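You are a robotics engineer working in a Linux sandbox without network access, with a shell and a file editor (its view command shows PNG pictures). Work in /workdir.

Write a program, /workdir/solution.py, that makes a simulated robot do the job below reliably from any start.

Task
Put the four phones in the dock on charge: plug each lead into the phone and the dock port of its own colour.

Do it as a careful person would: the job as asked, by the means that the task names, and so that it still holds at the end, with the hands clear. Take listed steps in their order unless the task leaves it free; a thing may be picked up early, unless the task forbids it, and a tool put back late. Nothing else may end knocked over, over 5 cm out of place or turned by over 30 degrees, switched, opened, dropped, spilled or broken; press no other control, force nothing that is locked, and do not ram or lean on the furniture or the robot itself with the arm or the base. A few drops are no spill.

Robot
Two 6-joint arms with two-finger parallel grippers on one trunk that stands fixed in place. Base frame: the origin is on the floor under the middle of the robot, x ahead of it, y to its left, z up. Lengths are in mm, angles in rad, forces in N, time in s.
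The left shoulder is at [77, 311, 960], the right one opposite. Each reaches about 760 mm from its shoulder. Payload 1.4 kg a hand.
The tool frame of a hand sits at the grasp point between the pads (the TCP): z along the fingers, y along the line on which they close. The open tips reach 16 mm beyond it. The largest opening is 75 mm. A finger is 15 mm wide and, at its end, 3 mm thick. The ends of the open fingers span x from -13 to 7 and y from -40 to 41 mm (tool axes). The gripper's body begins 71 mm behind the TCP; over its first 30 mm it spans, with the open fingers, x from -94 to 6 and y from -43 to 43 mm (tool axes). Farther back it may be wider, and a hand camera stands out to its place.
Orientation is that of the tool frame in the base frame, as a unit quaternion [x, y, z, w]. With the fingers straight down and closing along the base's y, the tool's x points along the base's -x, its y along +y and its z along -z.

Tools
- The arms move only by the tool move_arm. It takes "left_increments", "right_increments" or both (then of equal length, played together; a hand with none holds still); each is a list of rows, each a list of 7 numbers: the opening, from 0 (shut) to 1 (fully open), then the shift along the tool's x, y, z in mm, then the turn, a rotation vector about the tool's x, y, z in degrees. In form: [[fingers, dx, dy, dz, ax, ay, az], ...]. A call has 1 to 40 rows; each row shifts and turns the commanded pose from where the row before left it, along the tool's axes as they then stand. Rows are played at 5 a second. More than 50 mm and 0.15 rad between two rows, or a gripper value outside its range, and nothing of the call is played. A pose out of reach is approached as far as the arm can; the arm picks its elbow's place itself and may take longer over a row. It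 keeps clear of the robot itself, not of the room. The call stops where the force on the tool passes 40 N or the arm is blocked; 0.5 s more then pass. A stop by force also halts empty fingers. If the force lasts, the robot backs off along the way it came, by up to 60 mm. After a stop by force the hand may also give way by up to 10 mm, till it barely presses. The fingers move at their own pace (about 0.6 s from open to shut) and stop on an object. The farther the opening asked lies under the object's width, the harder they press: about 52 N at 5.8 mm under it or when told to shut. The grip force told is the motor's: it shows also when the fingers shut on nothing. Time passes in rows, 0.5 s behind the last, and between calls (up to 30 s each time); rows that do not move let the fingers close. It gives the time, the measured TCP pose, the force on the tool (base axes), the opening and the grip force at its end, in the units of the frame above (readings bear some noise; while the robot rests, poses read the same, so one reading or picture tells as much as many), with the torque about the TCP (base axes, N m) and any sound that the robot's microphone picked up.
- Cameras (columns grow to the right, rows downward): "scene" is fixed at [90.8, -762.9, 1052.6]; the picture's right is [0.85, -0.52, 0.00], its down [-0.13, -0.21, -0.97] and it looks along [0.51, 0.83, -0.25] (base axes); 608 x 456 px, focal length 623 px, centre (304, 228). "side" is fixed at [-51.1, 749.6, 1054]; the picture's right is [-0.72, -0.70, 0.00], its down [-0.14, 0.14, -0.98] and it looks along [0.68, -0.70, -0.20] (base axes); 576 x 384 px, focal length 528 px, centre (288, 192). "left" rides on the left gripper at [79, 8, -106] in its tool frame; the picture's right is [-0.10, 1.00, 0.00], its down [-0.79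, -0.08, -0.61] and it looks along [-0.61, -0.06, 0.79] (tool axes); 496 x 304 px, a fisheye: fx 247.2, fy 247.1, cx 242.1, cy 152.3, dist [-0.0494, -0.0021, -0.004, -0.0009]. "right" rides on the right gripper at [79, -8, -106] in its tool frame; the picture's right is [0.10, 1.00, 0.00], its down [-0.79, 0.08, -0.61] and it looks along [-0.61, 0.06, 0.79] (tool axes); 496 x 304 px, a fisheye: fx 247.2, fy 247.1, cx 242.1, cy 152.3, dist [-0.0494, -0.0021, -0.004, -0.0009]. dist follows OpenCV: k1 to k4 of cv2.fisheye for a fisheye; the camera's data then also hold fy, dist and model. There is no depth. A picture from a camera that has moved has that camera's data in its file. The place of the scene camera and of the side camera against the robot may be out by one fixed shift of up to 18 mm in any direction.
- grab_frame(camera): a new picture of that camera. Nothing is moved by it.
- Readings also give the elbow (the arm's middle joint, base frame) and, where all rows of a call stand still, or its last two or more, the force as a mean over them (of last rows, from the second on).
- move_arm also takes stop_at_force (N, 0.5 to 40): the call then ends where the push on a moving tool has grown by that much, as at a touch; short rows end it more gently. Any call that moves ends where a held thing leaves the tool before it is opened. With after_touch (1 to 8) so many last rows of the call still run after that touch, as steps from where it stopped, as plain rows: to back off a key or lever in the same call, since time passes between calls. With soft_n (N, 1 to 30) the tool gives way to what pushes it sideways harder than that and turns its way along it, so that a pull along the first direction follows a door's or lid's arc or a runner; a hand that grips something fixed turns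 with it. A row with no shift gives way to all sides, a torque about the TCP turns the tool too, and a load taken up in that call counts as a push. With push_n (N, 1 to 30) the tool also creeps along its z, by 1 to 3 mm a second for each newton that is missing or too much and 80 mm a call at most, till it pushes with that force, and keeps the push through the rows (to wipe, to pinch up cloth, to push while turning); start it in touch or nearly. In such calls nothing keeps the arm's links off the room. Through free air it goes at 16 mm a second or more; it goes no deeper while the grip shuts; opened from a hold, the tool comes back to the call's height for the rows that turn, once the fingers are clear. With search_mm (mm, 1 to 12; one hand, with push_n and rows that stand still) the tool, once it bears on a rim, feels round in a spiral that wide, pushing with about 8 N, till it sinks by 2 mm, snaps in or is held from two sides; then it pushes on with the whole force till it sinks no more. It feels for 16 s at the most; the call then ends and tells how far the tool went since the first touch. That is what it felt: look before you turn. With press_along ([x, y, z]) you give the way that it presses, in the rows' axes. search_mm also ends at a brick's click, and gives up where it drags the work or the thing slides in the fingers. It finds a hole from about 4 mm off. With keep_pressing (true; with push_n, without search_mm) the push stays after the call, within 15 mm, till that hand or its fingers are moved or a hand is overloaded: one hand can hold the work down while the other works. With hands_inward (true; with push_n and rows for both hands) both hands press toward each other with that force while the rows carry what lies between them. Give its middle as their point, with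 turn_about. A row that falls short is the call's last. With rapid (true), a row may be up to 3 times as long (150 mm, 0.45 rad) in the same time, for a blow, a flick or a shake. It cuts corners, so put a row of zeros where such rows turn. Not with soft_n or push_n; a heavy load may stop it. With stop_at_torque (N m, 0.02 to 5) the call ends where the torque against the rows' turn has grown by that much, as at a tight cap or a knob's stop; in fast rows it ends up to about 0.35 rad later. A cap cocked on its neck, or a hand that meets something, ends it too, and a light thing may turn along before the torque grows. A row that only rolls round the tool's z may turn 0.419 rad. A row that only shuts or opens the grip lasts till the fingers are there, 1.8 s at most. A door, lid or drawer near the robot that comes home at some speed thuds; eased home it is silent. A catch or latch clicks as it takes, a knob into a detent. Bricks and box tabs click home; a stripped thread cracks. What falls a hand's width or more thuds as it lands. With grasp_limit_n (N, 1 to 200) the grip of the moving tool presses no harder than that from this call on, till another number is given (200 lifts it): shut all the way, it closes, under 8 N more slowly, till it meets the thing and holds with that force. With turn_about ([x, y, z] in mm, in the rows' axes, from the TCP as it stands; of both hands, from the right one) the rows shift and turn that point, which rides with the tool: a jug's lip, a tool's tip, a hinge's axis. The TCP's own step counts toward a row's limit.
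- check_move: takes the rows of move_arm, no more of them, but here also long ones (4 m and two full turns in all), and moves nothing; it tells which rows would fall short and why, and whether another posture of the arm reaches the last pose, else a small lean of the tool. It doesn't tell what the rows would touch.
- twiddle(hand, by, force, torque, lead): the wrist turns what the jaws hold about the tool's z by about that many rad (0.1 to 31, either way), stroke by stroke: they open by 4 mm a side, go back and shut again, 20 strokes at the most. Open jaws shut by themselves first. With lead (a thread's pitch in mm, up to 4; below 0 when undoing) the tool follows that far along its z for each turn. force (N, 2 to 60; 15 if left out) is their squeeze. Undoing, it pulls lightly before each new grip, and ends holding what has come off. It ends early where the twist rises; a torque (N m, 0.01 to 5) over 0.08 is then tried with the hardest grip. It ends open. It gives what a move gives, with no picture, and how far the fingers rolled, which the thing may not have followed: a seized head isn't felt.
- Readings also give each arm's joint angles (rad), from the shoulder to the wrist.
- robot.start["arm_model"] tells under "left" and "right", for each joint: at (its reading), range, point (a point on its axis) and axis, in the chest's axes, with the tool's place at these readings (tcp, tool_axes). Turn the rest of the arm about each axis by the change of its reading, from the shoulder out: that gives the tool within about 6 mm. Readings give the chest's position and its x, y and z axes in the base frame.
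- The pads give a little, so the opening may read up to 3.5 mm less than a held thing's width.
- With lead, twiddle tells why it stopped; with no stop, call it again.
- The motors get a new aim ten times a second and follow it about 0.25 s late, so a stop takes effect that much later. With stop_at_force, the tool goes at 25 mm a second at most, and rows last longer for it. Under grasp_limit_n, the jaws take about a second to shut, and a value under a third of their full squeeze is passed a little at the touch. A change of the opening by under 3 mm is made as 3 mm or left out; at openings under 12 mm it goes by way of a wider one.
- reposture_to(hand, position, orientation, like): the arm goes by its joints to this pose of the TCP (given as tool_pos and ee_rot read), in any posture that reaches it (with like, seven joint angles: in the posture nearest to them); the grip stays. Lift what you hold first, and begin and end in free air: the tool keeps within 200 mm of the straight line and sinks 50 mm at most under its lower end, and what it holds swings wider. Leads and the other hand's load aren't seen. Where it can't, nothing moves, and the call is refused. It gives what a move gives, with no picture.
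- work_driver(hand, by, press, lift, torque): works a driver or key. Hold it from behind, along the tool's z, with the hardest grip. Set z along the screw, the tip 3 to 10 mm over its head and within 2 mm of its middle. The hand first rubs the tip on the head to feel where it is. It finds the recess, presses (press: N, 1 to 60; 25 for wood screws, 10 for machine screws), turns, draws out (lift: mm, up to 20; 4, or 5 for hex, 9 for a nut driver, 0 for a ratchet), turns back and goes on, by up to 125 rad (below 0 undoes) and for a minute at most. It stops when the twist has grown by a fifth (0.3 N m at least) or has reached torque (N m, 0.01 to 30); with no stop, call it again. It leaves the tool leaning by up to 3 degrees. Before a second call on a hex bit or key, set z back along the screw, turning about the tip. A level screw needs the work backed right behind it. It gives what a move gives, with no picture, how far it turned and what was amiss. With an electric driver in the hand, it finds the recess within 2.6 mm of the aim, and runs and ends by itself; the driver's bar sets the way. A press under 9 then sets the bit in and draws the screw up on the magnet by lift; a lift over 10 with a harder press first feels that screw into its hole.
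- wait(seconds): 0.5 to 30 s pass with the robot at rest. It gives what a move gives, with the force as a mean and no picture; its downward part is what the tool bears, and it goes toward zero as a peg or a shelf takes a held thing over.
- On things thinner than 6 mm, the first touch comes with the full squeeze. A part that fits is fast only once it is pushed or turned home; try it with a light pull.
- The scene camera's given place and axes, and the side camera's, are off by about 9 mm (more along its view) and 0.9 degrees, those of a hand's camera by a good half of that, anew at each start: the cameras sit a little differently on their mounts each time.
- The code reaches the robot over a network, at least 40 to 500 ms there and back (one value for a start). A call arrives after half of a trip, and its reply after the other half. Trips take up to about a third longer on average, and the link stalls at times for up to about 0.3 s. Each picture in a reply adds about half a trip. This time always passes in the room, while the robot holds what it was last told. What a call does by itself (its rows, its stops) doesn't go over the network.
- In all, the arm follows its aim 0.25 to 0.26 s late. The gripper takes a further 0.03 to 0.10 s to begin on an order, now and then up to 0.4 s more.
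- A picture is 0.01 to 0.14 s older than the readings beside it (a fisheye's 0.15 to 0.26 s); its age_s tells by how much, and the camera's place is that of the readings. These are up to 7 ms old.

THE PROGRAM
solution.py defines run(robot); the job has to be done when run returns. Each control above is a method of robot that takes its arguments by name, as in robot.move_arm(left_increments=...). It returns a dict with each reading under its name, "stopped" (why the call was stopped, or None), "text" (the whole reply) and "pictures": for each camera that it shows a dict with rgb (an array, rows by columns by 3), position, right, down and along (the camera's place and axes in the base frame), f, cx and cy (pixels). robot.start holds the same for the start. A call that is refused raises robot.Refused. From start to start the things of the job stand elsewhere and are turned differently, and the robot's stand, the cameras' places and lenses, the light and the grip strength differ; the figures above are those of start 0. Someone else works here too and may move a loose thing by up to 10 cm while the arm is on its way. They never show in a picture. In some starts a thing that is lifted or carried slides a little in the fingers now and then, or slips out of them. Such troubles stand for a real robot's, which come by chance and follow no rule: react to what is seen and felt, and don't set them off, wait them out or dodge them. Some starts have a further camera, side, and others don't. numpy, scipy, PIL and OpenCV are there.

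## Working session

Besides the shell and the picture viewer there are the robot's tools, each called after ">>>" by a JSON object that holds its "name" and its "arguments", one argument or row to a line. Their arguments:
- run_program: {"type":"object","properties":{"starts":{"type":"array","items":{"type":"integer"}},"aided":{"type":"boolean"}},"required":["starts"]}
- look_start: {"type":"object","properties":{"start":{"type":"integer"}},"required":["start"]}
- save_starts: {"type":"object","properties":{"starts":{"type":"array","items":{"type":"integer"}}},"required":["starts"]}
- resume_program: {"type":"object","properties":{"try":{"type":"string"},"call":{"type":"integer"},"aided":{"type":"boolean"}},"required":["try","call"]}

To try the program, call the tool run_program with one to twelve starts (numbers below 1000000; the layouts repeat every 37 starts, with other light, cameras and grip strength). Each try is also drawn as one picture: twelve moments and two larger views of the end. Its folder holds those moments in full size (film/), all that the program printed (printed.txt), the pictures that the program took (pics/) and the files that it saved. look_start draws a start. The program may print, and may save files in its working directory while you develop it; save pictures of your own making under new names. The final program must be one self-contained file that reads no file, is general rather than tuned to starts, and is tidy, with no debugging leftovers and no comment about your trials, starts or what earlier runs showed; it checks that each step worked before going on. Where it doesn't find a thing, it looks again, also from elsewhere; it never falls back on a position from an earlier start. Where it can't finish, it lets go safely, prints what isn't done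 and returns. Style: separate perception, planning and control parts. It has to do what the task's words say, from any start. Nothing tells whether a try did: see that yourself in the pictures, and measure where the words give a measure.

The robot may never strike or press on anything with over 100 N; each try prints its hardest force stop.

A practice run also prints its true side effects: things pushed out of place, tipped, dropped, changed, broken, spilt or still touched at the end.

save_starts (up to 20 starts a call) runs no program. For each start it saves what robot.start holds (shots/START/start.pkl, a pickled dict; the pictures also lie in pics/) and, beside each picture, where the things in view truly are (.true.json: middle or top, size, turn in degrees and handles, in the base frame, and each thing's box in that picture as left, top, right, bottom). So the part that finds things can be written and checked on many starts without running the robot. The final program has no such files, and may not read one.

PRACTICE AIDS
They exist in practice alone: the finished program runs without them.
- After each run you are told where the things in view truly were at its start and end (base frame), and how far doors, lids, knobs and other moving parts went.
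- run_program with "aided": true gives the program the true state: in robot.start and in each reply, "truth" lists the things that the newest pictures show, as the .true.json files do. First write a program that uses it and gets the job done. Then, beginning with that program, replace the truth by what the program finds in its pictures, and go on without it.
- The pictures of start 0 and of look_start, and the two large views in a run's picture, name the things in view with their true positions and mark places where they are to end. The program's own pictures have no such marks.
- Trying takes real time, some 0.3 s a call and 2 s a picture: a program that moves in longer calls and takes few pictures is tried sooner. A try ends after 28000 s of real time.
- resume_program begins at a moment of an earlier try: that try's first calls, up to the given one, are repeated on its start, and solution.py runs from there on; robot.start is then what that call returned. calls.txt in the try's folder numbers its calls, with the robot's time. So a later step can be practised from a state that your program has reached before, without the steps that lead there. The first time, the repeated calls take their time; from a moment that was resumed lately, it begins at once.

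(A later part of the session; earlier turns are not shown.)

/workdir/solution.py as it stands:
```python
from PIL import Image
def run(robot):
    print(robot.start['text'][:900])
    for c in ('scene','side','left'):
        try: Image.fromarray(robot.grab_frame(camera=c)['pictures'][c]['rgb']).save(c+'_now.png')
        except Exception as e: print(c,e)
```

```bash
cd /workdir; ls; ls src dev runs | head -80; wc -l src/*; cp dev/stub_main.py solution.py; cat dev/build.sh; cat dev/stub_main.py
```

```text
dev
pics
runs
shots
solution.py
src
start0
v
dev:
__pycache__
build.sh
core.py
core_old.py
crop.py
dbg.py
docks.pkl
fit.py
harness.py
kin.py
mont.py
old_perception1.py
sheet.py
shots.py
stub_main.py
summ.py
t1.py
t10.py
t11.py
t12.py
t13.py
t14.py
t15.py
t16.py
t17.py
t18.py
t19.py
t2.py
t3.py
t4.py
t5.py
t6.py
t7.py
t8.py
t9.py
truths.pkl
u1.py
u10.py
u11.py
u2.pkl
u2.py
u3.py
u4.py
u5.py
u6.py
u7.py
u8.py
u9.py
vis.py
w1.py
w2.py
w3.py
w4.py
w6.py
w7.py
w8.py
w9.py
xlib.py

runs:
003_start4
004_start10
005_start10
005_start29
005_start31
006_start10
007_start29
008_start10
009_start10
010_start10
011_start10
012_start10
013_start10
014_start0
014_start16
014_start2
014_start20
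014_start28
014_start36
  128 src/a_head.py
  433 src/b_perception.py
  111 src/c_model.py
  178 src/d_planning.py
  357 src/e_control.py
  193 src/f_job.py
 1400 total
#!/bin/bash
cd /workdir; cat src/[a-z]_*.py > dev/core.py
import sys; sys.path.insert(0,'/workdir/dev')
from harness import *
def run(robot):
    robot=Spy(robot); instrument()
    try: core.run(robot)
    except Exception: P(traceback.format_exc())
    P('time',time.time()-robot.t0)
```

```bash
cd /workdir; cat src/a_head.py src/b_perception.py
```

```text
"""Put the four phones in the dock on charge.

Each lead goes with its wide plug into the dock port of its colour and with its slim plug
into the phone of its colour. All fine work is guided by the hand cameras.

Lengths are in mm, forces in N and turns in degrees (joint angles in rad). Unless said
otherwise, poses are in the dock frame: its origin lies on the bench under the middle of the
dock's front, x points into the dock, y to the left and z up.
"""
import copy
import itertools
from collections import namedtuple

import cv2
import numpy as np
from scipy.ndimage import gaussian_filter1d, maximum_filter
from scipy.optimize import least_squares
from scipy.spatial.transform import Rotation

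# ======================================================================================
# Shapes of the things and of the hand
# ======================================================================================

# The body of a plug and the length of its metal tip.
PlugShape = namedtuple("PlugShape", "name length width height tip")
WIDE = PlugShape("wide", 26.0, 16.0, 9.0, 9.0)
SLIM = PlugShape("slim", 23.0, 13.0, 8.0, 7.0)
PLUG_ROUNDING = 1.0

COLOURS = ("yellow", "purple", "green", "orange")
BENCH_HEIGHT = 720.0
DOCK_DEPTH, DOCK_HALF_WIDTH, DOCK_TOP = 144.0, 185.0, 58.0
# Lowest and highest corners of the dock's body and of the phones on it.
DOCK_BOXES = [((0, -DOCK_HALF_WIDTH, 0), (DOCK_DEPTH, DOCK_HALF_WIDTH, 44)), ((0, -170, 0), (DOCK_DEPTH, 170, DOCK_TOP))]
RAILS_Y, RAIL_TOP = (164.0, 82.0, 0.0, -82.0, -164.0), 54.0
DOCK_PORTS_Y, DOCK_PORT_Z = (164.0, 82.0, -82.0, -164.0), 22.0
PHONE_PORTS_Y, PHONE_PORT_Z = (123.0, 41.0, -41.0, -123.0), 51.0

FULL_OPENING = 75.0
# The corner of the fingertips on the camera's side, in the tool frame. A "hand pose" has its
# origin there and the tool's axes.
TIP_CORNER = np.array([7.0, 0.0, 16.0])
# Sections of a finger in the hand frame: z, x of its far edge, thickness.
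FINGER_SECTIONS = np.array([[0, -11, 3], [-16, -23, 6], [-36, -42, 17], [-56, -67, 29], [-74, -101, 38]], float)

X_AXIS, Y_AXIS, Z_AXIS = np.eye(3)


class Trouble(Exception):
    """A step did not work out."""


# ======================================================================================
# Geometry
# ======================================================================================

def frame(rotation=None, origin=(0.0, 0.0, 0.0)):
    pose = np.eye(4)
    if rotation is not None:
        pose[:3, :3] = rotation
    pose[:3, 3] = origin
    return pose


def invert(pose):
    return frame(pose[:3, :3].T, -pose[:3, :3].T @ pose[:3, 3])


def carry(pose, points):
    return np.asarray(points, float) @ pose[:3, :3].T + pose[:3, 3]


def twist(vector):
    """The pose of a shift and a rotation vector."""
    return frame(cv2.Rodrigues(np.radians(np.asarray(vector[3:], float)))[0], vector[:3])


def untwist(pose):
    return np.r_[pose[:3, 3], Rotation.from_matrix(pose[:3, :3]).as_rotvec(degrees=True)]


def level(x, y, z, yaw=0.0):
    return twist([x, y, z, 0, 0, yaw])


def shifted(pose, by):
    return frame(pose[:3, :3], pose[:3, 3] + by)


def apart(pose, other):
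    return float(np.linalg.norm(pose[:3, 3] - other[:3, 3]))


def heading(pose):
    """The yaw of a plug or of a hand, read from its y axis."""
    return float(np.degrees(np.arctan2(-pose[0, 1], pose[1, 1])))


def hand_pose(point, yaw, tilt):
    """Fingers down at a point, leaning back by tilt so that the camera looks along yaw."""
    return level(*point, yaw) @ twist([0, 0, 0, 0, 180 - tilt, 0])


def unit(vectors):
    return vectors / (np.linalg.norm(vectors, axis=-1, keepdims=True) + 1e-9)


def rotation_of(columns):
    u, _, vt = np.linalg.svd(np.array(columns, float).T)
    return u @ vt


def in_sight(points, eye, boxes):
    """Which points can be seen from eye past the boxes."""
    seen = np.ones(points.shape[:-1], bool)
    for low, high in boxes:
        near, far = ((np.asarray(corner) + margin - eye) / (points - eye + 1e-9) for corner, margin in ((low, -2), (high, 2)))
        seen &= np.minimum(near, far).max(axis=-1) > np.minimum(1, np.maximum(near, far).min(axis=-1))
    return seen


def port_pose(slot, shape):
    """The pose of a plug that is home in its port."""
    if shape is WIDE:
        return level(0, DOCK_PORTS_Y[slot], DOCK_PORT_Z)
    return level(0, PHONE_PORTS_Y[slot], PHONE_PORT_Z)


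# ======================================================================================
# Perception
# ======================================================================================

# log(R/G) and log(B/G) of the four colours, then of grey, wood and other things around.
HUES = np.array([[0.2, -1.55], [0.42, 0.75], [-0.8, -0.5], [0.72, -1.1],
                 [0, 0], [0.14, -0.6], [-0.55, 0.12], [-0.45, 0.5], [0.8, -0.2], [-0.2, -0.5]])
DARK = -1

# Points on the edges of a model, with the way out of its paint, the way along the edge and the
# index of the paint's colour (or DARK).
Outline = namedtuple("Outline", "points outward along paint")
Fit = namedtuple("Fit", "values pose information inliers share")


def join(outlines):
    return Outline(*(np.concatenate(parts) for parts in zip(*outlines)))


def select(outline, keep):
    return Outline(*(part[keep] for part in outline))


def edge(start, end, places, outward, paint):
    start, end = np.asarray(start, float), np.asarray(end, float)
    count = len(places)
    return Outline(start + np.outer(places, end - start), np.tile(outward, (count, 1)).astype(float),
                   np.tile(unit(end - start), (count, 1)), np.full(count, paint))


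def rectangle(middle, half_u, half_v, counts, paint, hole=False):
    """The outline of a painted rectangle, or of a rectangular hole in paint."""
    sides = []
    for across, along, count in ((half_v, half_u, counts[0]), (half_u, half_v, counts[1])):
        places = np.linspace(0.14, 0.86, count) if count > 1 else [0.5]
        for side in (across, -across):
            sides.append(edge(middle + side - along, middle + side + along, places,
                              unit(-side if hole else side), paint))
    return join(sides)


def dock_outline(paints, eye, plug_boxes):
    """The coloured squares on the dock's front, the ports and the screens, as far as seen from eye."""
    front, top = [], []
    for slot, paint in enumerate(paints):
        port, phone_port = port_pose(slot, WIDE)[:3, 3], port_pose(slot, SLIM)[:3, 3]
        front += [rectangle(port - 0.8 * Z_AXIS, 15 * Y_AXIS, 14.65 * Z_AXIS, (8, 8), paint),
                  rectangle(port, 7.05 * Y_AXIS, 3.25 * Z_AXIS, (5, 1), paint, hole=True),
                  rectangle(phone_port, 5.5 * Y_AXIS, 2.2 * Z_AXIS, (4, 2), paint, hole=True)]
        screen = np.array([69.8, phone_port[1], DOCK_TOP])
        top.append(rectangle(screen, 63.7 * X_AXIS, 30.5 * Y_AXIS, (14, 6), paint, hole=True))
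    outline = join([select(face, unit(eye - face.points) @ normal > 0.14)
                    for face, normal in ((join(front), -X_AXIS), (join(top), Z_AXIS))])
    return select(outline, in_sight(outline.points, eye, plug_boxes))


def fingertip_outline(opening):
    """The fingertips as the hand's own camera sees them, in the hand frame."""
    parts = []
    for side in (1, -1):
        corners = np.array([[0, 5.6, -16], [0, 2.75, 0], [0, 0, 0], [-11, 0, -0.2], [-23, 0, -13.6]])
        corners[:, 1] = side * (corners[:, 1] + opening / 2)
        places = (np.linspace(0.05, 0.88, 8), (0.35, 0.5, 0.65), np.linspace(0.25, 0.9, 4), np.linspace(0.15, 0.95, 6))
        outwards = (side * Y_AXIS, Z_AXIS, -side * Y_AXIS, -side * Y_AXIS)
        parts += [edge(a, b, p, o, DARK) for a, b, p, o in zip(corners, corners[1:], places, outwards)]
    return join(parts)


def plug_outline(shape, paint, eye):
    """The silhouette of a plug's body from eye, less what its cord hides.

    The plug frame has its origin where the metal tip leaves the body, and x along the tip.
    """
    half = np.array([shape.length, shape.width, shape.height]) / 2 - PLUG_ROUNDING
    middle = np.array([-shape.length / 2, 0, 0])
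    parts = []
    for axis, count in enumerate((7, 9, 4)):
        along = np.eye(3)[axis]
        for signs in itertools.product((1, -1), repeat=2):
            corner = np.insert(np.array(signs, float), axis, 0.0)
            centre = middle + corner * half
            normal = unit(np.cross(along, eye - centre))
            normal *= np.sign(normal @ corner)
            if np.all(normal * corner >= 0):
                rim, reach = centre + PLUG_ROUNDING * normal, along * (half[axis] - 0.8)
                parts.append(edge(rim - reach, rim + reach, np.linspace(0, 1, count), normal, paint))
    outline = join(parts)
    cord = np.outer(-shape.length - np.arange(0, 22, 2.0), X_AXIS) - eye
    sights = unit(outline.points - eye)
    misses = np.linalg.norm(np.cross(sights[:, None], cord[None]), axis=2)
    return select(outline, (misses > np.interp(np.arange(11), (0, 5), (4.2, 3.3))).all(axis=1))


class Picture:
    """A picture of a hand camera, with its lens and a map of how like each colour it is."""

    def __init__(self, data):
        self.rgb = data["rgb"].astype(np.float32)
        self.focal = np.array([data["f"], data.get("fy", data["f"])])
        self.centre = np.array([data["cx"], data["cy"]])
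        self.lens = np.r_[np.array(data["dist"])[::-1], 1.0]
        self.read_pose = frame(rotation_of([data["right"], data["down"], data["along"]]), data["position"])
        smooth = cv2.GaussianBlur(self.rgb, (0, 0), 0.7) + 3
        self.hue = np.log(smooth[..., [0, 2]] / smooth[..., 1:2])
        distance = ((self.hue[:, :, None] - HUES.astype(np.float32)) ** 2).sum(axis=-1) / (2 * 0.22 ** 2)
        weight = np.exp(distance.min(axis=-1, keepdims=True) - distance)
        self.brightness = smooth.max(axis=-1)
        lit = (cv2.GaussianBlur(self.brightness, (0, 0), 1.5) > 12).astype(np.float32)
        self.visible = cv2.erode(lit, np.ones((7, 7), np.uint8), borderValue=0)
        self.likeness = (weight / weight.sum(axis=-1, keepdims=True))[..., :4] * lit[..., None]

    def project(self, points):
        radius = np.hypot(points[..., 0], points[..., 1]) + 1e-9
        angle = np.arctan2(radius, points[..., 2])
        bent = np.where(angle < 1.45, angle * np.polyval(self.lens, angle ** 2), 9.0)
        return points[..., :2] * (bent / radius)[..., None] * self.focal + self.centre

    @staticmethod
    def sample(image, pixels):
        flat = pixels.reshape(-1, 2).astype(np.float32)
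        grid = np.vstack([flat, np.zeros((-len(flat) % 512, 2), np.float32)]).reshape(-1, 512, 2)
        values = cv2.remap(image, grid, None, cv2.INTER_LINEAR).reshape(-1, *image.shape[2:])
        return values[:len(flat)].reshape(pixels.shape[:-1] + image.shape[2:])

    def hide(self, points):
        """Take what a body with these corners covers out of the visible part."""
        hull = cv2.convexHull(np.rint(self.project(points)).astype(np.int32))
        cv2.fillConvexPoly(self.visible, hull, 0.0)
        cv2.polylines(self.visible, [hull], True, 0.0, 3)

    def hide_fingers(self, hand_in_camera, opening):
        for side in (1, -1):
            rings = [[[x, side * (opening / 2 + y), z] for x, y in ((0, 0), (0, thick), (far, 0), (far / 2, thick))]
                     for z, far, thick in FINGER_SECTIONS]
            for low, high in zip(rings, rings[1:]):
                self.hide(carry(hand_in_camera, low + high))


def find_edges(picture, pose, outline, reach, masked, on_bench):
    """Search across each point of an outline for its edge, up to reach pixels either way.

    Returns the places found, the directions of search and which of them can be trusted.
    """
    pixels = picture.project(carry(pose, outline.points))
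    along = unit(picture.project(carry(pose, outline.points + outline.along)) - pixels)
    across = np.c_[along[:, 1], -along[:, 0]]
    scale = ((picture.project(carry(pose, outline.points + outline.outward)) - pixels) * across).sum(axis=1)
    across *= np.sign(scale)[:, None]
    steps = np.arange(-reach - 3, reach + 3.01, 0.5)
    line = pixels[:, None] + steps[:, None] * across[:, None]
    rgb = sum(picture.sample(picture.rgb, line + 0.8 * k * along[:, None]) for k in (-1, 0, 1)) / 3
    change = 2 * gaussian_filter1d(rgb, 1.2, axis=1, order=1)
    contrast = np.linalg.norm(change - 0.6 * change.mean(axis=2, keepdims=True), axis=2)
    inner, outer = slice(2, -10), slice(10, -2)
    if DARK in outline.paint:
        light = rgb.max(axis=2)
        fitting = 1.0 * (light[:, outer] > 1.4 * light[:, inner]) * (light[:, inner] < 110)
    else:
        likeness = np.take_along_axis(picture.sample(picture.likeness, line), outline.paint[:, None, None], 2)[..., 0]
        colour = np.linalg.norm(rgb - rgb.mean(axis=2, keepdims=True), axis=2) * likeness
        fitting = np.where((likeness[:, inner] > 0.3) & (colour[:, outer] < 0.6 * colour[:, inner]), 1.0, 0.25 * (reach <= 2))
        if on_bench:
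            hue = picture.sample(picture.hue, line)
            gain = ((hue[:, inner] - hue[:, outer]) * unit(HUES[outline.paint, None] - hue[:, outer])).sum(axis=2)
            plain = picture.sample(picture.likeness, line)[:, outer].sum(axis=2) < 0.3
            fitting = np.maximum(fitting, plain * np.clip((gain - 0.06) / 0.25, 0, 1))
    fitting *= (contrast[:, 6:-6] >= contrast[:, 5:-7]) & (contrast[:, 6:-6] > contrast[:, 7:-5])
    score = fitting * contrast[:, 6:-6] * np.exp(-0.5 * (steps[6:-6] / (0.8 * reach)) ** 2)
    rows, best = np.arange(len(pixels)), score.argmax(axis=1) + 6
    before, peak, after = contrast[rows, best - 1], contrast[rows, best], contrast[rows, best + 1]
    offset = steps[best] + 0.25 * np.clip((before - after) / np.minimum(before - 2 * peak + after, -1e-6), -2, 2)
    seen = np.abs(scale) > 0.25
    if masked:
        seen &= picture.sample(picture.visible, pixels) > 0.99
    return pixels + offset[:, None] * across, across, seen & (score.max(axis=1) > 1.2), seen


def fit_outline(picture, outline, place, spread, start=None, reaches=(3, 2, 1.5), masked=True):
    """Fit a model's edges to a picture.

    place(values) is the model's pose in the camera, and the values are expected to be zero
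    within spread. outline is an Outline, or a function of the camera's place in the model.
    """
    spread = np.asarray(spread, float)
    values = np.zeros(len(spread)) if start is None else np.array(start, float)
    for reach in reaches:
        pose = place(values)
        edges = outline(invert(pose)[:3, 3]) if callable(outline) else outline
        found, across, good, seen = find_edges(picture, pose, edges, reach, masked, callable(outline))
        points, found, across = edges.points[good], found[good], across[good]
        noise = max(0.4, reach / 4)

        def misfit(trial):
            return ((picture.project(carry(place(trial), points)) - found) * across).sum(axis=1) / noise

        for _ in range(4):
            error = misfit(values)
            slopes = np.stack([(misfit(values + 0.01 * step) - error) / 0.01 for step in np.eye(len(values))], axis=1)
            weighted = slopes.T / (1 + error ** 2)
            information = weighted @ slopes / 2
            values -= np.linalg.solve(information + np.diag(spread ** -2), weighted @ error / 2 + values / spread ** 2)
    inliers = int((np.abs(misfit(values)) * noise < 0.7).sum())
    return Fit(values, place(values), information, inliers, inliers / max(1, seen.sum()))


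def find_camera_mount(pictures, given_mount):
    """Where the camera truly sits on the hand, from pictures of the wide open fingers."""
    outline = fingertip_outline(FULL_OPENING)
    lateral = np.arange(-15, 15.1, 1.5)
    shifts = np.array(list(itertools.product(lateral, lateral, np.arange(-27, 27.1, 3))))
    to_camera = invert(given_mount)
    rim = carry(to_camera, outline.points)[None] - shifts[:, None]
    outward = 1.3 * outline.outward @ to_camera[:3, :3].T
    lens = pictures[0]
    inside, outside = lens.project(rim - outward), lens.project(rim + outward)
    score = 0
    for picture in pictures:
        light = np.log(picture.brightness + 10)
        score = score + np.clip(picture.sample(light, outside) - picture.sample(light, inside), -0.3, 0.7).sum(axis=1)
    start = np.r_[shifts[score.argmax()], 0, 0, 0]
    fits = [fit_outline(picture, outline, lambda v: invert(given_mount @ twist(v)), [8, 8, 15, 0.4, 0.4, 0.4],
                        start, masked=False) for picture in pictures]
    best = max(fit.share for fit in fits)
    good = [fit.values for fit in fits if fit.share > 0.8 * best]
    return given_mount @ twist(np.median(good, axis=0)) if best > 0.8 else None


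def dock_marks():
    """Points that show the colour of a slot (positive weight) or must not: x, y, z, slot, weight."""
    marks = []
    for slot, (port_y, phone_y) in enumerate(zip(DOCK_PORTS_Y, PHONE_PORTS_Y)):
        marks += [(0, port_y + y, DOCK_PORT_Z + z, slot, 1.0) for y in (-10, 10) for z in (-9, 8)]
        marks += [(0, port_y + y, DOCK_PORT_Z + z, slot, -0.7) for y, z in ((-24, 0), (24, 0), (0, -23))]
        marks += [(0, phone_y + y, PHONE_PORT_Z + 1, slot, 1.0) for y in (-26, -14, 14, 26)]
        marks += [(x, phone_y + y, DOCK_TOP - 1, slot, 0.7) for x in (20, 55, 90, 125) for y in (-33.5, 33.5)]
        marks += [(x, phone_y + y, DOCK_TOP, slot, -0.7) for x in (22, 110) for y in (-16, 16)]
    return np.array(marks, float)


def score_dock_poses(picture, poses, blur):
    """For each pose of the dock in the camera, how well each slot shows each colour."""
    marks = dock_marks()
    points = np.einsum("kij,nj->kni", poses[:, :3, :3], marks[:, :3]) + poses[:, None, :3, 3]
    shown = picture.sample(cv2.GaussianBlur(picture.likeness, (0, 0), blur), picture.project(points))
    return (shown * marks[:, 4, None].astype(np.float32)).reshape(len(poses), 4, -1, 4).sum(axis=2)


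def search_dock(picture, camera):
    """Search the bench for the dock. Returns its pose in camera's frame of reference and the
    colours of its slots from left to right, or None."""
    orders = np.array(list(itertools.permutations(range(4))))
    to_camera = invert(camera)
    best, spans = np.array([470.0, 0.0, BENCH_HEIGHT, 0.0]), ((220, 7), (330, 7), (0, 1), (24, 6))
    for blur in (3.0, 1.5, 0.8):
        grid = best + np.array(list(itertools.product(*(np.arange(-s, s + 0.1, step) for s, step in spans))))
        turns = Rotation.from_rotvec(np.outer(grid[:, 3], Z_AXIS), degrees=True).as_matrix()
        poses = np.tile(np.eye(4), (len(grid), 1, 1))
        poses[:, :3, :3], poses[:, :3, 3] = turns, grid[:, :3]
        shown = np.concatenate([score_dock_poses(picture, to_camera @ part, blur)
                                for part in np.array_split(poses, 1 + len(poses) // 4000)])
        totals = shown[:, np.arange(4), orders].sum(axis=2)
        index, order = np.unravel_index(totals.argmax(), totals.shape)
        best, spans = grid[index], ((18, 3), (18, 3), (18, 6), (6, 1.5))
    if totals.max() < 14 or np.sort(shown[index, np.arange(4), orders[order]])[1] < 1.5:
        return None
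    return level(*best), tuple(orders[order])


def fit_dock(picture, hand, mount, doubt, paints, plug_boxes):
    """Fit the dock's edges; the values are the correction of the expected hand pose, whose
    covariance is doubt."""
    outline = dock_outline(paints, (hand @ mount)[:3, 3], plug_boxes)
    if len(outline.points) < 30:
        return None
    spread = 2 * np.sqrt(np.diag(doubt)) + 0.3

    def place(values):
        return invert(hand @ twist(values) @ mount)

    fit = fit_outline(picture, outline, place, spread)
    start, scatter = np.zeros(6), np.linalg.cholesky(doubt + 1e-4 * np.eye(6))
    if fit.share < 0.75:
        random = np.random.default_rng(0)
        for size, blur in ((1.3, 3.0), (0.5, 1.5), (0.2, 0.8)):
            trials = start + size * random.normal(size=(1500, 6)) @ scatter.T
            shown = score_dock_poses(picture, np.array([place(trial) for trial in trials]), blur)
            start = trials[shown[:, np.arange(4), paints].sum(axis=1).argmax()]
        fit = max(fit, fit_outline(picture, outline, place, spread, start, (5, 3, 2, 1.5)), key=lambda f: f.inliers)
    return fit if fit.share > 0.58 and fit.inliers > 35 else None


def fit_plug(picture, camera, shape, paint, pose, spread, reaches=(3, 2, 1.5), masked=True):
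    """Fit a plug's silhouette near an expected pose. Returns the fit and the pose found."""
    centre = frame(origin=(-shape.length / 2, 0, 0))
    fit = fit_outline(picture, lambda eye: plug_outline(shape, paint, eye),
                      lambda v: invert(camera) @ pose @ centre @ twist(v) @ invert(centre),
                      spread, reaches=reaches, masked=masked)
    return fit, camera @ fit.pose


class BenchMap:
    """A picture's colours laid out on the bench at the height of a lying plug, 1 mm a cell.

    What the fingers or the given boxes hide is left out.
    """

    def __init__(self, picture, camera, boxes, middle, radius):
        self.corner = np.asarray(middle[:2], float) - radius
        x, y = np.meshgrid(*(self.corner[:, None] + np.arange(2 * radius + 1)))
        cells, eye = np.dstack([x, y, np.full_like(x, 4.5)]), camera[:3, 3]
        pixels = picture.project(carry(invert(camera), cells))
        seen = (picture.sample(picture.visible, pixels) > 0.99) & (np.hypot(x - eye[0], y - eye[1]) < 2.2 * eye[2])
        self.seen = (seen & in_sight(cells, eye, boxes)).astype(np.float32)
        self.likeness = picture.sample(picture.likeness, pixels) * self.seen[..., None]

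    def at(self, points):
        return Picture.sample(self.likeness, np.asarray(points)[..., :2] - self.corner)

    def shows(self, points):
        return Picture.sample(self.seen, np.asarray(points)[..., :2] - self.corner).min() > 0.99

    def plug_candidates(self, paint, count):
        """The most plug-like places of a colour: the body's middle and its yaw."""
        x, y = np.meshgrid(*[np.arange(-24, 25.0)] * 2)
        yaws = np.arange(-180, 180, 7.5)
        image = np.ascontiguousarray(self.likeness[..., paint])
        scores = []
        for yaw in np.radians(yaws):
            along, across = x * np.cos(yaw) + y * np.sin(yaw), np.abs(y * np.cos(yaw) - x * np.sin(yaw))
            body = (np.abs(along) < 11) & (across < 5.5)
            neck = (along < -14) & (along > -22) & (across < 2)
            flank = (np.abs(along) < 12) & (across > 11) & (across < 15)
            ahead = (along > 17) & (along < 22) & (across < 7)
            kernel = sum(weight * part / part.sum() for weight, part in ((1, body), (0.3, neck), (-0.7, flank), (-0.5, ahead)))
            scores.append(cv2.filter2D(image, -1, kernel.astype(np.float32), borderType=cv2.BORDER_CONSTANT))
        score = np.max(scores, axis=0)
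        peaks = np.argwhere((score == maximum_filter(score, 17)) & (score > 0.55))
        peaks = sorted(peaks, key=lambda peak: -score[tuple(peak)])[:count]
        return [(self.corner + (column, row), yaws[np.argmax([s[row, column] for s in scores])]) for row, column in peaks]

    def follow_cord(self, paint, plug, shape):
        """Poses along the cord from a plug's rear, 5 mm apart, each with x towards the plug."""
        bends = np.array([0, -5, 5, -10, 10, -18, 18, -28, 28])
        point, yaw, sites = carry(plug, [-shape.length - 8, 0, 0])[:2], heading(plug), []
        for _ in range(26):
            ways = -np.c_[np.cos(np.radians(yaw + bends)), np.sin(np.radians(yaw + bends))]
            shown = np.sqrt(self.at(point + ways[:, None] * np.arange(3, 16, 2)[:, None])[..., paint]).mean(axis=1)
            best = np.argmax(shown - 0.002 * np.abs(bends))
            point, yaw = point + 5 * ways[best], yaw + bends[best]
            sites.append(level(*point, 0, yaw))
        return sites

    def cord_near(self, paint, site):
        """The pose of the cord next to an expected one, or None."""
        trials = [site @ level(0, y, 0, yaw) for y in np.arange(-16, 16.1, 1) for yaw in np.arange(-30, 31, 5)]
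        strips = np.array([[[x, y, 0] for x in range(-12, 13, 2)] for y in (0, -1, 1, -6, 6)])
        scores = [self.at(carry(trial, strips))[..., paint].mean(axis=1) @ (0.4, 0.3, 0.3, -0.5, -0.5) for trial in trials]
        return trials[np.argmax(scores)] if max(scores) > 0.25 else None


# A plug seen lying on the bench, with the map that it was found on.
Lying = namedtuple("Lying", "shape pose quality bench")


def find_plugs(picture, camera, bench, paint):
    """The plugs of one lead that a picture shows lying on the bench, by shape."""
    found = []
    for index, (place, yaw) in enumerate(bench.plug_candidates(paint, 4)):
        for shape in (WIDE, SLIM):
            pose = level(*place, shape.height / 2, yaw) @ level(shape.length / 2, 0, 0)
            fit, pose = fit_plug(picture, camera, shape, paint, pose, [8, 8, 1.5, 2, 2, 15], (5, 3, 2, 1.5))
            rim = carry(pose, [[x, y, 0] for x in (-shape.length - 8, 2) for y in (-7, 7)])
            neck = bench.at(carry(pose, [[-shape.length - 4, 0, 0]]))[0, paint]
            if fit.share > 0.5 and fit.inliers >= 10 and bench.shows(rim) and neck > 0.3:
                found.append(Lying(shape, pose, fit.share - abs(fit.values[2]) / 20, bench))
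    readings = [(plug,) for plug in found] + [
        pair for pair in itertools.combinations(found, 2)
        if pair[0].shape is not pair[1].shape and apart(pair[0].pose, pair[1].pose) > 12]
    best = max(readings, key=lambda plugs: sum(plug.quality - 0.45 for plug in plugs), default=())
    return {plug.shape: plug for plug in best}


def refine_plug(picture, camera, shape, paint, pose):
    """The pose of a plug that lies at a known height near an expected one, or None."""
    fits = [fit_plug(picture, camera, shape, paint, pose @ level(x, y, 0), [4, 4, 0.3, 1, 1, 4], (5, 3, 2, 1.5))
            for x, y in ((0, 0), (-7, 0), (7, 0), (0, 5), (0, -5), (-7, 5), (-7, -5))]
    fit, pose = max(fits, key=lambda entry: entry[0].inliers)
    return pose if fit.share > 0.45 and fit.inliers >= 10 else None


def paint_shown(picture, camera, shape, paint, pose):
    """How much of its colour shows at the rear of a plug that is expected to have this pose."""
    rear = [[-shape.length, y, z] for y in (-4, 0, 4) for z in (-2, 0, 2)]
    return picture.sample(picture.likeness, picture.project(carry(invert(camera) @ pose, rear)))[:, paint].mean()


def find_held_plug(picture, mount, shape, paint, held):
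    """The pose of a plug between the pads (in the hand frame), or None if it does not show.

    It was taken as held, but may have slid or tipped since. That shows in its shaded top face:
    the picture darkens at the rear edge and loses the plug's tint at the front edge.
    """
    eye = carry(invert(held), mount[:3, 3])
    pivot = frame(origin=(13 - shape.length, 0, 0))
    across = unit(np.cross(Y_AXIS, eye - pivot[:3, 3]))
    offsets = np.arange(-9, 9.01, 0.1)

    def step_in(image, x):
        line = np.array([[x, y, shape.height / 2 - 0.3] for y in np.linspace(-0.33, 0.33, 9) * shape.width])
        pixels = picture.project(carry(invert(mount) @ held, line + offsets[:, None, None] * across))
        return -10 * gaussian_filter1d(picture.sample(image, pixels).mean(axis=1), 4, order=1)

    rear = step_in(np.log(picture.brightness + 5), 0.3 - shape.length)
    front = step_in(picture.hue @ unit(HUES[paint]).astype(np.float32), -1.4)
    pitches = np.degrees(np.subtract.outer(offsets, offsets) / (shape.length * across[2]))
    score = np.add.outer(np.minimum(rear, 0.3) + 0.1 * rear, 2 * front) - (pitches / 50) ** 2
    at_rear, at_front = np.unravel_index(score.argmax(), score.shape)
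    if front[at_front] < 0.1:
        return None
    pitch = pitches[at_rear, at_front]
    tipped = pivot @ twist([0, 0, 0, 0, pitch * np.clip(abs(pitch) / 3 - 1, 0, 1), 0]) @ invert(pivot)
    nose = shape.height / 2 * Z_AXIS
    return held @ shifted(tipped, (offsets[at_front] - (carry(tipped, nose) - nose) @ across) * across)


def find_seated_plug(picture, camera, shape, paint, port):
    """How far a plug stands out of its port, or None if it is not in the port."""
    fits = [fit_plug(picture, camera, shape, paint, port @ level(-out, 0, 0), [4, 0.4, 0.3, 0.4, 1, 0.7])
            for out in (0, shape.tip / 2, shape.tip)]
    fit, pose = max(fits, key=lambda entry: entry[0].inliers)
    return port[0, 3] - pose[0, 3] if fit.share > 0.45 and fit.inliers >= 10 else None
```

```bash
cd /workdir; cat src/c_model.py src/d_planning.py
```

```text
# ======================================================================================
# Model of an arm
# ======================================================================================

class Chain:
    """An arm's kinematics as its motors read them: joint angles to hand pose in the base frame."""

    JOINTS = [0, 1, 3, 4, 5, 6]
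    STIFFNESS = np.array([280.0, 300.0, 300.0, 15.0, 11.0, 10.0]) * 1000  # N mm / rad

    def __init__(self, start, side):
        model = start["arm_model"][side]
        chest = np.array(start["chest position"])
        self.rest = np.array(model["at"])[self.JOINTS]
        self.limits = np.array(model["range"])[self.JOINTS]
        self.points = np.array(model["point"])[self.JOINTS] + chest
        self.axes = unit(np.array(model["axis"])[self.JOINTS])
        self.hand = frame(rotation_of(model["tool_axes"]), model["tcp"] + chest) @ frame(origin=TIP_CORNER)

    def forward(self, angles):
        """The hand pose and its Jacobian."""
        pose, points, axes = np.eye(4), [], []
        for point, axis, angle in zip(self.points, self.axes, angles - self.rest):
            points.append(carry(pose, point))
            axes.append(pose[:3, :3] @ axis)
            turn = cv2.Rodrigues(axis * angle)[0]
            pose = pose @ frame(turn, point - turn @ point)
        pose = pose @ self.hand
        return pose, np.c_[np.cross(axes, pose[:3, 3] - points), axes].T

    def inverse(self, target, angles):
        """The joint angles for a hand pose, found from angles near them, and by how much they miss it."""
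        lever = np.repeat([1.0, 200.0], 3)
        for _ in range(30):
            pose, jacobian = self.forward(angles)
            turn = cv2.Rodrigues(target[:3, :3] @ pose[:3, :3].T)[0].ravel()
            miss = np.r_[target[:3, 3] - pose[:3, 3], turn] * lever
            if np.linalg.norm(miss) < 0.003:
                break
            jacobian *= lever[:, None]
            step = np.linalg.solve(jacobian.T @ jacobian + 4 * np.eye(6), jacobian.T @ miss)
            angles = np.clip(angles + step * min(1.0, 0.4 / np.abs(step).max()), *self.limits.T)
        return angles, np.linalg.norm(miss)


class Calibration:
    """Where the hand truly is against the dock, given the joint readings: a Kalman filter.

    Its state is the dock's place and yaw in the base frame, the offsets of the joints, the
    offset of the hand, and a passing offset of the hand that fades as the arm moves on.
    """

    DOCK, JOINTS, HAND, PASSING = slice(0, 4), slice(4, 10), slice(10, 16), slice(16, 22)
    PASSING_SPREAD = np.repeat([1.5, 0.6], 3)

    def __init__(self, chain, dock):
        self.chain = chain
        self.state = np.r_[dock[:3, 3], heading(dock), np.zeros(18)]
        spread = np.r_[30, 30, 10, 8, 1.5, 1.5, 1.5, 4, 4, 4, 3, 3, 3, 1, 1, 1, self.PASSING_SPREAD]
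        self.covariance = np.diag(spread ** 2.0)

    @property
    def dock(self):
        return level(*self.state[self.DOCK])

    def hand(self, angles, state=None):
        state = self.state if state is None else state
        arm = self.chain.forward(angles + np.radians(state[self.JOINTS]))[0]
        return invert(level(*state[self.DOCK])) @ arm @ twist(state[self.HAND] + state[self.PASSING])

    def angles(self, hand, near):
        """The readings at which the hand has this pose, and by how much they miss it."""
        offsets = np.radians(self.state[self.JOINTS])
        target = self.dock @ hand @ invert(twist(self.state[self.HAND] + self.state[self.PASSING]))
        angles, miss = self.chain.inverse(target, near + offsets)
        return angles - offsets, miss

    def slopes(self, angles):
        back = invert(self.hand(angles))
        return np.stack([untwist(back @ self.hand(angles, self.state + 0.01 * step)) / 0.01
                         for step in np.eye(len(self.state))], axis=1)

    def doubt(self, angles):
        """The covariance of the hand's pose, in its own axes."""
        slopes = self.slopes(angles)
        return slopes @ self.covariance @ slopes.T

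    def travel(self, distance):
        fading = np.ones(len(self.state))
        fading[self.PASSING] = np.exp(-distance / 200)
        self.state *= fading
        self.covariance *= np.outer(fading, fading)
        self.covariance[self.PASSING, self.PASSING] += np.diag((1 - fading[self.PASSING] ** 2) * self.PASSING_SPREAD ** 2)

    def loosen(self, play):
        """Allow for the hand to have given way by about this much, unseen by the motors."""
        self.covariance[self.PASSING, self.PASSING] += np.diag(np.repeat([play, play / 3], 3) ** 2)

    def absorb(self, angles, hand, information):
        """Take in a measured pose of the hand, with the information in it (in the hand's axes)."""
        before = self.state.copy()
        for _ in range(2):
            slopes = self.slopes(angles)
            surprise = untwist(invert(self.hand(angles)) @ hand) + slopes @ (self.state - before)
            shared = self.covariance @ slopes.T
            gain = shared @ np.linalg.solve(np.eye(6) + information @ slopes @ shared, information)
            self.state = before + gain @ surprise
        self.covariance -= gain @ shared.T
        self.covariance = (self.covariance + self.covariance.T) / 2


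# ======================================================================================
# Planning
# ======================================================================================

TRAVEL_HEIGHT = 105.0
HOVER_HEIGHT = 28.0
DRAG_HEIGHTS = (22.0, 42.0, 72.0)
CORD_OPENING, CORD_TILT, CORD_HEIGHT = 18.0, 30.0, 10.0
# The fingers must lean back far enough to clear the dock's front when the plug is home.
GRIP_TILTS = {WIDE: (30, 26, 23), SLIM: (30, 24, 18, 12)}

# A way to take a lying plug: the hand's pose on the bench and its opening.
Grip = namedtuple("Grip", "plug hand opening tilt")


def at_height(pose, height):
    return shifted(pose, (0, 0, height - pose[2, 3]))


def route(start, end):
    """Hand poses that lead up, across and down from one pose to another."""
    if np.linalg.norm(start[:2, 3] - end[:2, 3]) < 30:
        return [end]
    return [at_height(pose, TRAVEL_HEIGHT) for pose in (start, end) if pose[2, 3] < TRAVEL_HEIGHT - 5] + [end]


def plug_box(port, shape):
    """The room that a plugged plug and its cord's neck take."""
    half = np.array([0, shape.width, shape.height]) / 2
    return port[:3, 3] - half - (shape.length + 10) * X_AXIS, port[:3, 3] + half


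def hand_hull(opening):
    """Points on the outside of the fingers and of the camera, in the hand frame."""
    points = [(72, 0, -122) + 26 * unit(np.array(way, float)) for way in itertools.product((-1, 0, 1), repeat=3)]
    for depth in np.arange(0, 75, 3.0):
        far, thick = (np.interp(depth, -FINGER_SECTIONS[:, 0], FINGER_SECTIONS[:, k]) for k in (1, 2))
        points += [(share * far, side * (opening / 2 + out * thick), -depth) for side in (1, -1)
                   for share, out in ((0, 0), (0, 0.5), (0, 1), (0.25, 1), (0.5, 1), (0.75, 0.5), (1, 0), (0.5, 0))]
    return np.array(points)


def loaded_hull(shape, held, opening):
    """Points on the outside of the hand and of the plug in it."""
    corners = [(x, side * shape.width / 2, -shape.height / 2) for x in (-shape.length, 0, shape.tip) for side in (1, -1)]
    return np.vstack([hand_hull(opening), carry(held, corners)])


def clearance(points, boxes):
    """The least distance of points from boxes and from the room under them."""
    gaps = [np.maximum(0, np.maximum(np.r_[low[:2], -np.inf] - points, points - high)) for low, high in boxes]
    return min((np.linalg.norm(gap, axis=-1).min() for gap in gaps), default=np.inf)


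def crowding(bench, paint, site, width, opening):
    """How much other cord lies where the fingers come down and close on a thing of this width."""
    zone = np.array([[x, side * y, 0] for x in range(-3, 13, 2) for y in np.arange(width / 2, opening / 2 + 4) for side in (1, -1)])
    shown = bench.at(carry(site, zone))
    shown[np.abs(zone[:, 1]) < width / 2 + 5, paint] = 0
    return float(shown.sum(axis=1).mean())


def grip_site(pose, shape):
    """Where the fingertips' corner takes a plug: low, just ahead of its rear."""
    return level(*carry(pose, [4 - shape.length, 0, -shape.height / 2]), heading(pose))


def hand_at(site, tilt):
    return hand_pose(site[:3, 3], heading(site), tilt)


def holding(shape, tilt):
    """The pose of a plug in a hand that took it as planned."""
    return invert(hand_at(grip_site(np.eye(4), shape), tilt))


def before_port(port, shape, gap, rise=0.0):
    """The pose of a plug whose tip is this far from its port."""
    return shifted(port, (-shape.tip - gap, 0, rise))


def plan_grip(arm, plug, paint, port, boxes, fussy):
    """A grip on a lying plug that clears the boxes and serves to plug it in, or None."""
    site = at_height(grip_site(plug.pose, plug.shape), 0)
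    for tilt in GRIP_TILTS[plug.shape]:
        hand = hand_at(site, tilt)
        for opening in plug.shape.width + np.array([14.0, 9.0]):
            if clearance(carry(hand, hand_hull(opening)), boxes) < 2.5:
                continue
            if fussy and crowding(plug.bench, paint, site, plug.shape.width, opening) > 0.03:
                continue
            at_port = before_port(port, plug.shape, 5) @ invert(holding(plug.shape, tilt))
            if arm.can_reach(*route(arm.hand, hand), *route(hand, at_port)):
                return Grip(plug, hand, opening, tilt)
            break
    return None


def plan_pull(arm, plug, paint, boxes):
    """Where to pinch the cord of a plug that lies too far off and how far to draw it, or None."""
    for site in plug.bench.follow_cord(paint, plug.pose, plug.shape)[3:]:
        hand = hand_at(site, CORD_TILT)
        if abs(heading(site)) > 60 or not arm.spans(shifted(hand, 12 * X_AXIS)):
            continue
        if clearance(carry(hand, hand_hull(CORD_OPENING)), boxes) < 4 or crowding(plug.bench, paint, site, 4, CORD_OPENING) > 0.03:
            continue
        for length in np.arange(np.clip(plug.pose[0, 3] - 110, 50, 140), 39, -20):
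            way = [shifted(hand, (-share * length, 0, CORD_HEIGHT)) for share in (0, 1)]
            if clearance(sweep(way, hand_hull(CORD_OPENING)), boxes) > 4 and arm.can_reach(*route(arm.hand, hand), *way):
                return site, length
    return None


def free_spot(arm, hull, boxes):
    """The nearest pose with the fingertips on the bench that keeps the hull off the boxes."""
    hand = arm.hand
    for x, y in sorted(itertools.product((0, -10, -25), arm.sign * np.arange(-40, 241, 10)), key=np.linalg.norm):
        over = shifted(hand, (x, y, 0))
        if clearance(carry(at_height(over, 0), hull), boxes) > 3 and arm.can_reach(over, at_height(over, 0)):
            return at_height(over, 0)
    return at_height(hand, 0)


def port_views(sign, port_y):
    """Hand poses from which the camera looks steeply down on a plugged plug."""
    return [hand_pose((x, port_y + sign * y, z), 0, tilt) for x, y, z, tilt in ((-10, 0, 115, -15), (-10, 30, 115, -5), (-20, -20, 130, -15))]


def survey_poses(sign, port_y, tethered):
    """Hand poses from which to look for a lead, the likeliest first."""
    front = [(-20, port_y + sign * 30, 140, -15), (-20, sign * 240, 140, -15), (-70, port_y - sign * 40, 170, -15)]
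    side = [(35, sign * 280, 150, 0), (110, sign * 235, 150, 10), (110, sign * 340, 150, 10), (0, sign * 400, 170, -10),
            (190, sign * 190, 150, 20), (190, sign * 300, 170, 20), (110, sign * 440, 170, 10)]
    return [hand_pose((x, y, z), 0, tilt) for x, y, z, tilt in (front + side if tethered else side[:3] + front[:2] + side[3:])]


def drag_way(pose, goal, sign, height):
    """Poses of a plug, low over the bench, from where it lay around the dock's corner to a goal."""
    way = [at_height(pose, height)]
    lane = sign * (DOCK_HALF_WIDTH + 65)
    x, y = pose[:2, 3]
    if x > -5:
        y = sign * max(sign * y, sign * lane)
        way += [level(min(x, max(x - 30, DOCK_DEPTH + 40)), y, height), level(goal[0, 3], lane, height)]
    return way + [at_height(goal, height), goal]


def sweep(hands, points):
    """Where points of the hand get to on a way through these poses."""
    moves = [(start, untwist(invert(start) @ end)) for start, end in zip(hands, hands[1:])]
    return np.vstack([carry(start @ twist(share * move), points) for start, move in moves for share in np.linspace(0, 1, 20)])


def plan_carry(arm, shape, held, port, boxes):
    """Hand poses that bring the held plug near its port, to where the plain front of the dock is
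    behind it as the camera sees it."""
    hull = loaded_hull(shape, held, shape.width)
    asides = [(0, side * 41, 0) for side in (arm.sign, -arm.sign)] if shape is WIDE else [(0, 0, -16)]
    for height, aside, gap in itertools.product(DRAG_HEIGHTS, asides + [(0, 0, 55)], (14, 9, 5)):
        stop = shifted(before_port(port, shape, gap), aside)
        way = [pose @ invert(held) for pose in drag_way(arm.hand @ held, stop, arm.sign, height)]
        onward = way + [before_port(port, shape, 5) @ invert(held)]
        if clearance(sweep(onward, hull), boxes) > 2 and clearance(sweep(way, hull), boxes[len(DOCK_BOXES):]) > 7 \
                and arm.can_reach(*onward):
            return way
    raise Trouble("there is no way to the port")


def hold_poses(arm, port_y):
    """Hand poses that press a rail of the dock down without being in the other hand's way."""
    poses = []
    for y in sorted((y for y in RAILS_Y if arm.sign * (y - port_y) > 120), key=lambda y: abs(abs(y - port_y) - 170)):
        towards = np.array([70, y]) - arm.shoulder[:2]
        yaw = np.degrees(np.arctan2(towards[1], towards[0]))
        poses += [hand_pose((x, y, RAIL_TOP), turn, tilt) for x, turn, tilt in ((70, 0, 10), (70, yaw, 22), (50, yaw, 35))]
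    return poses
```

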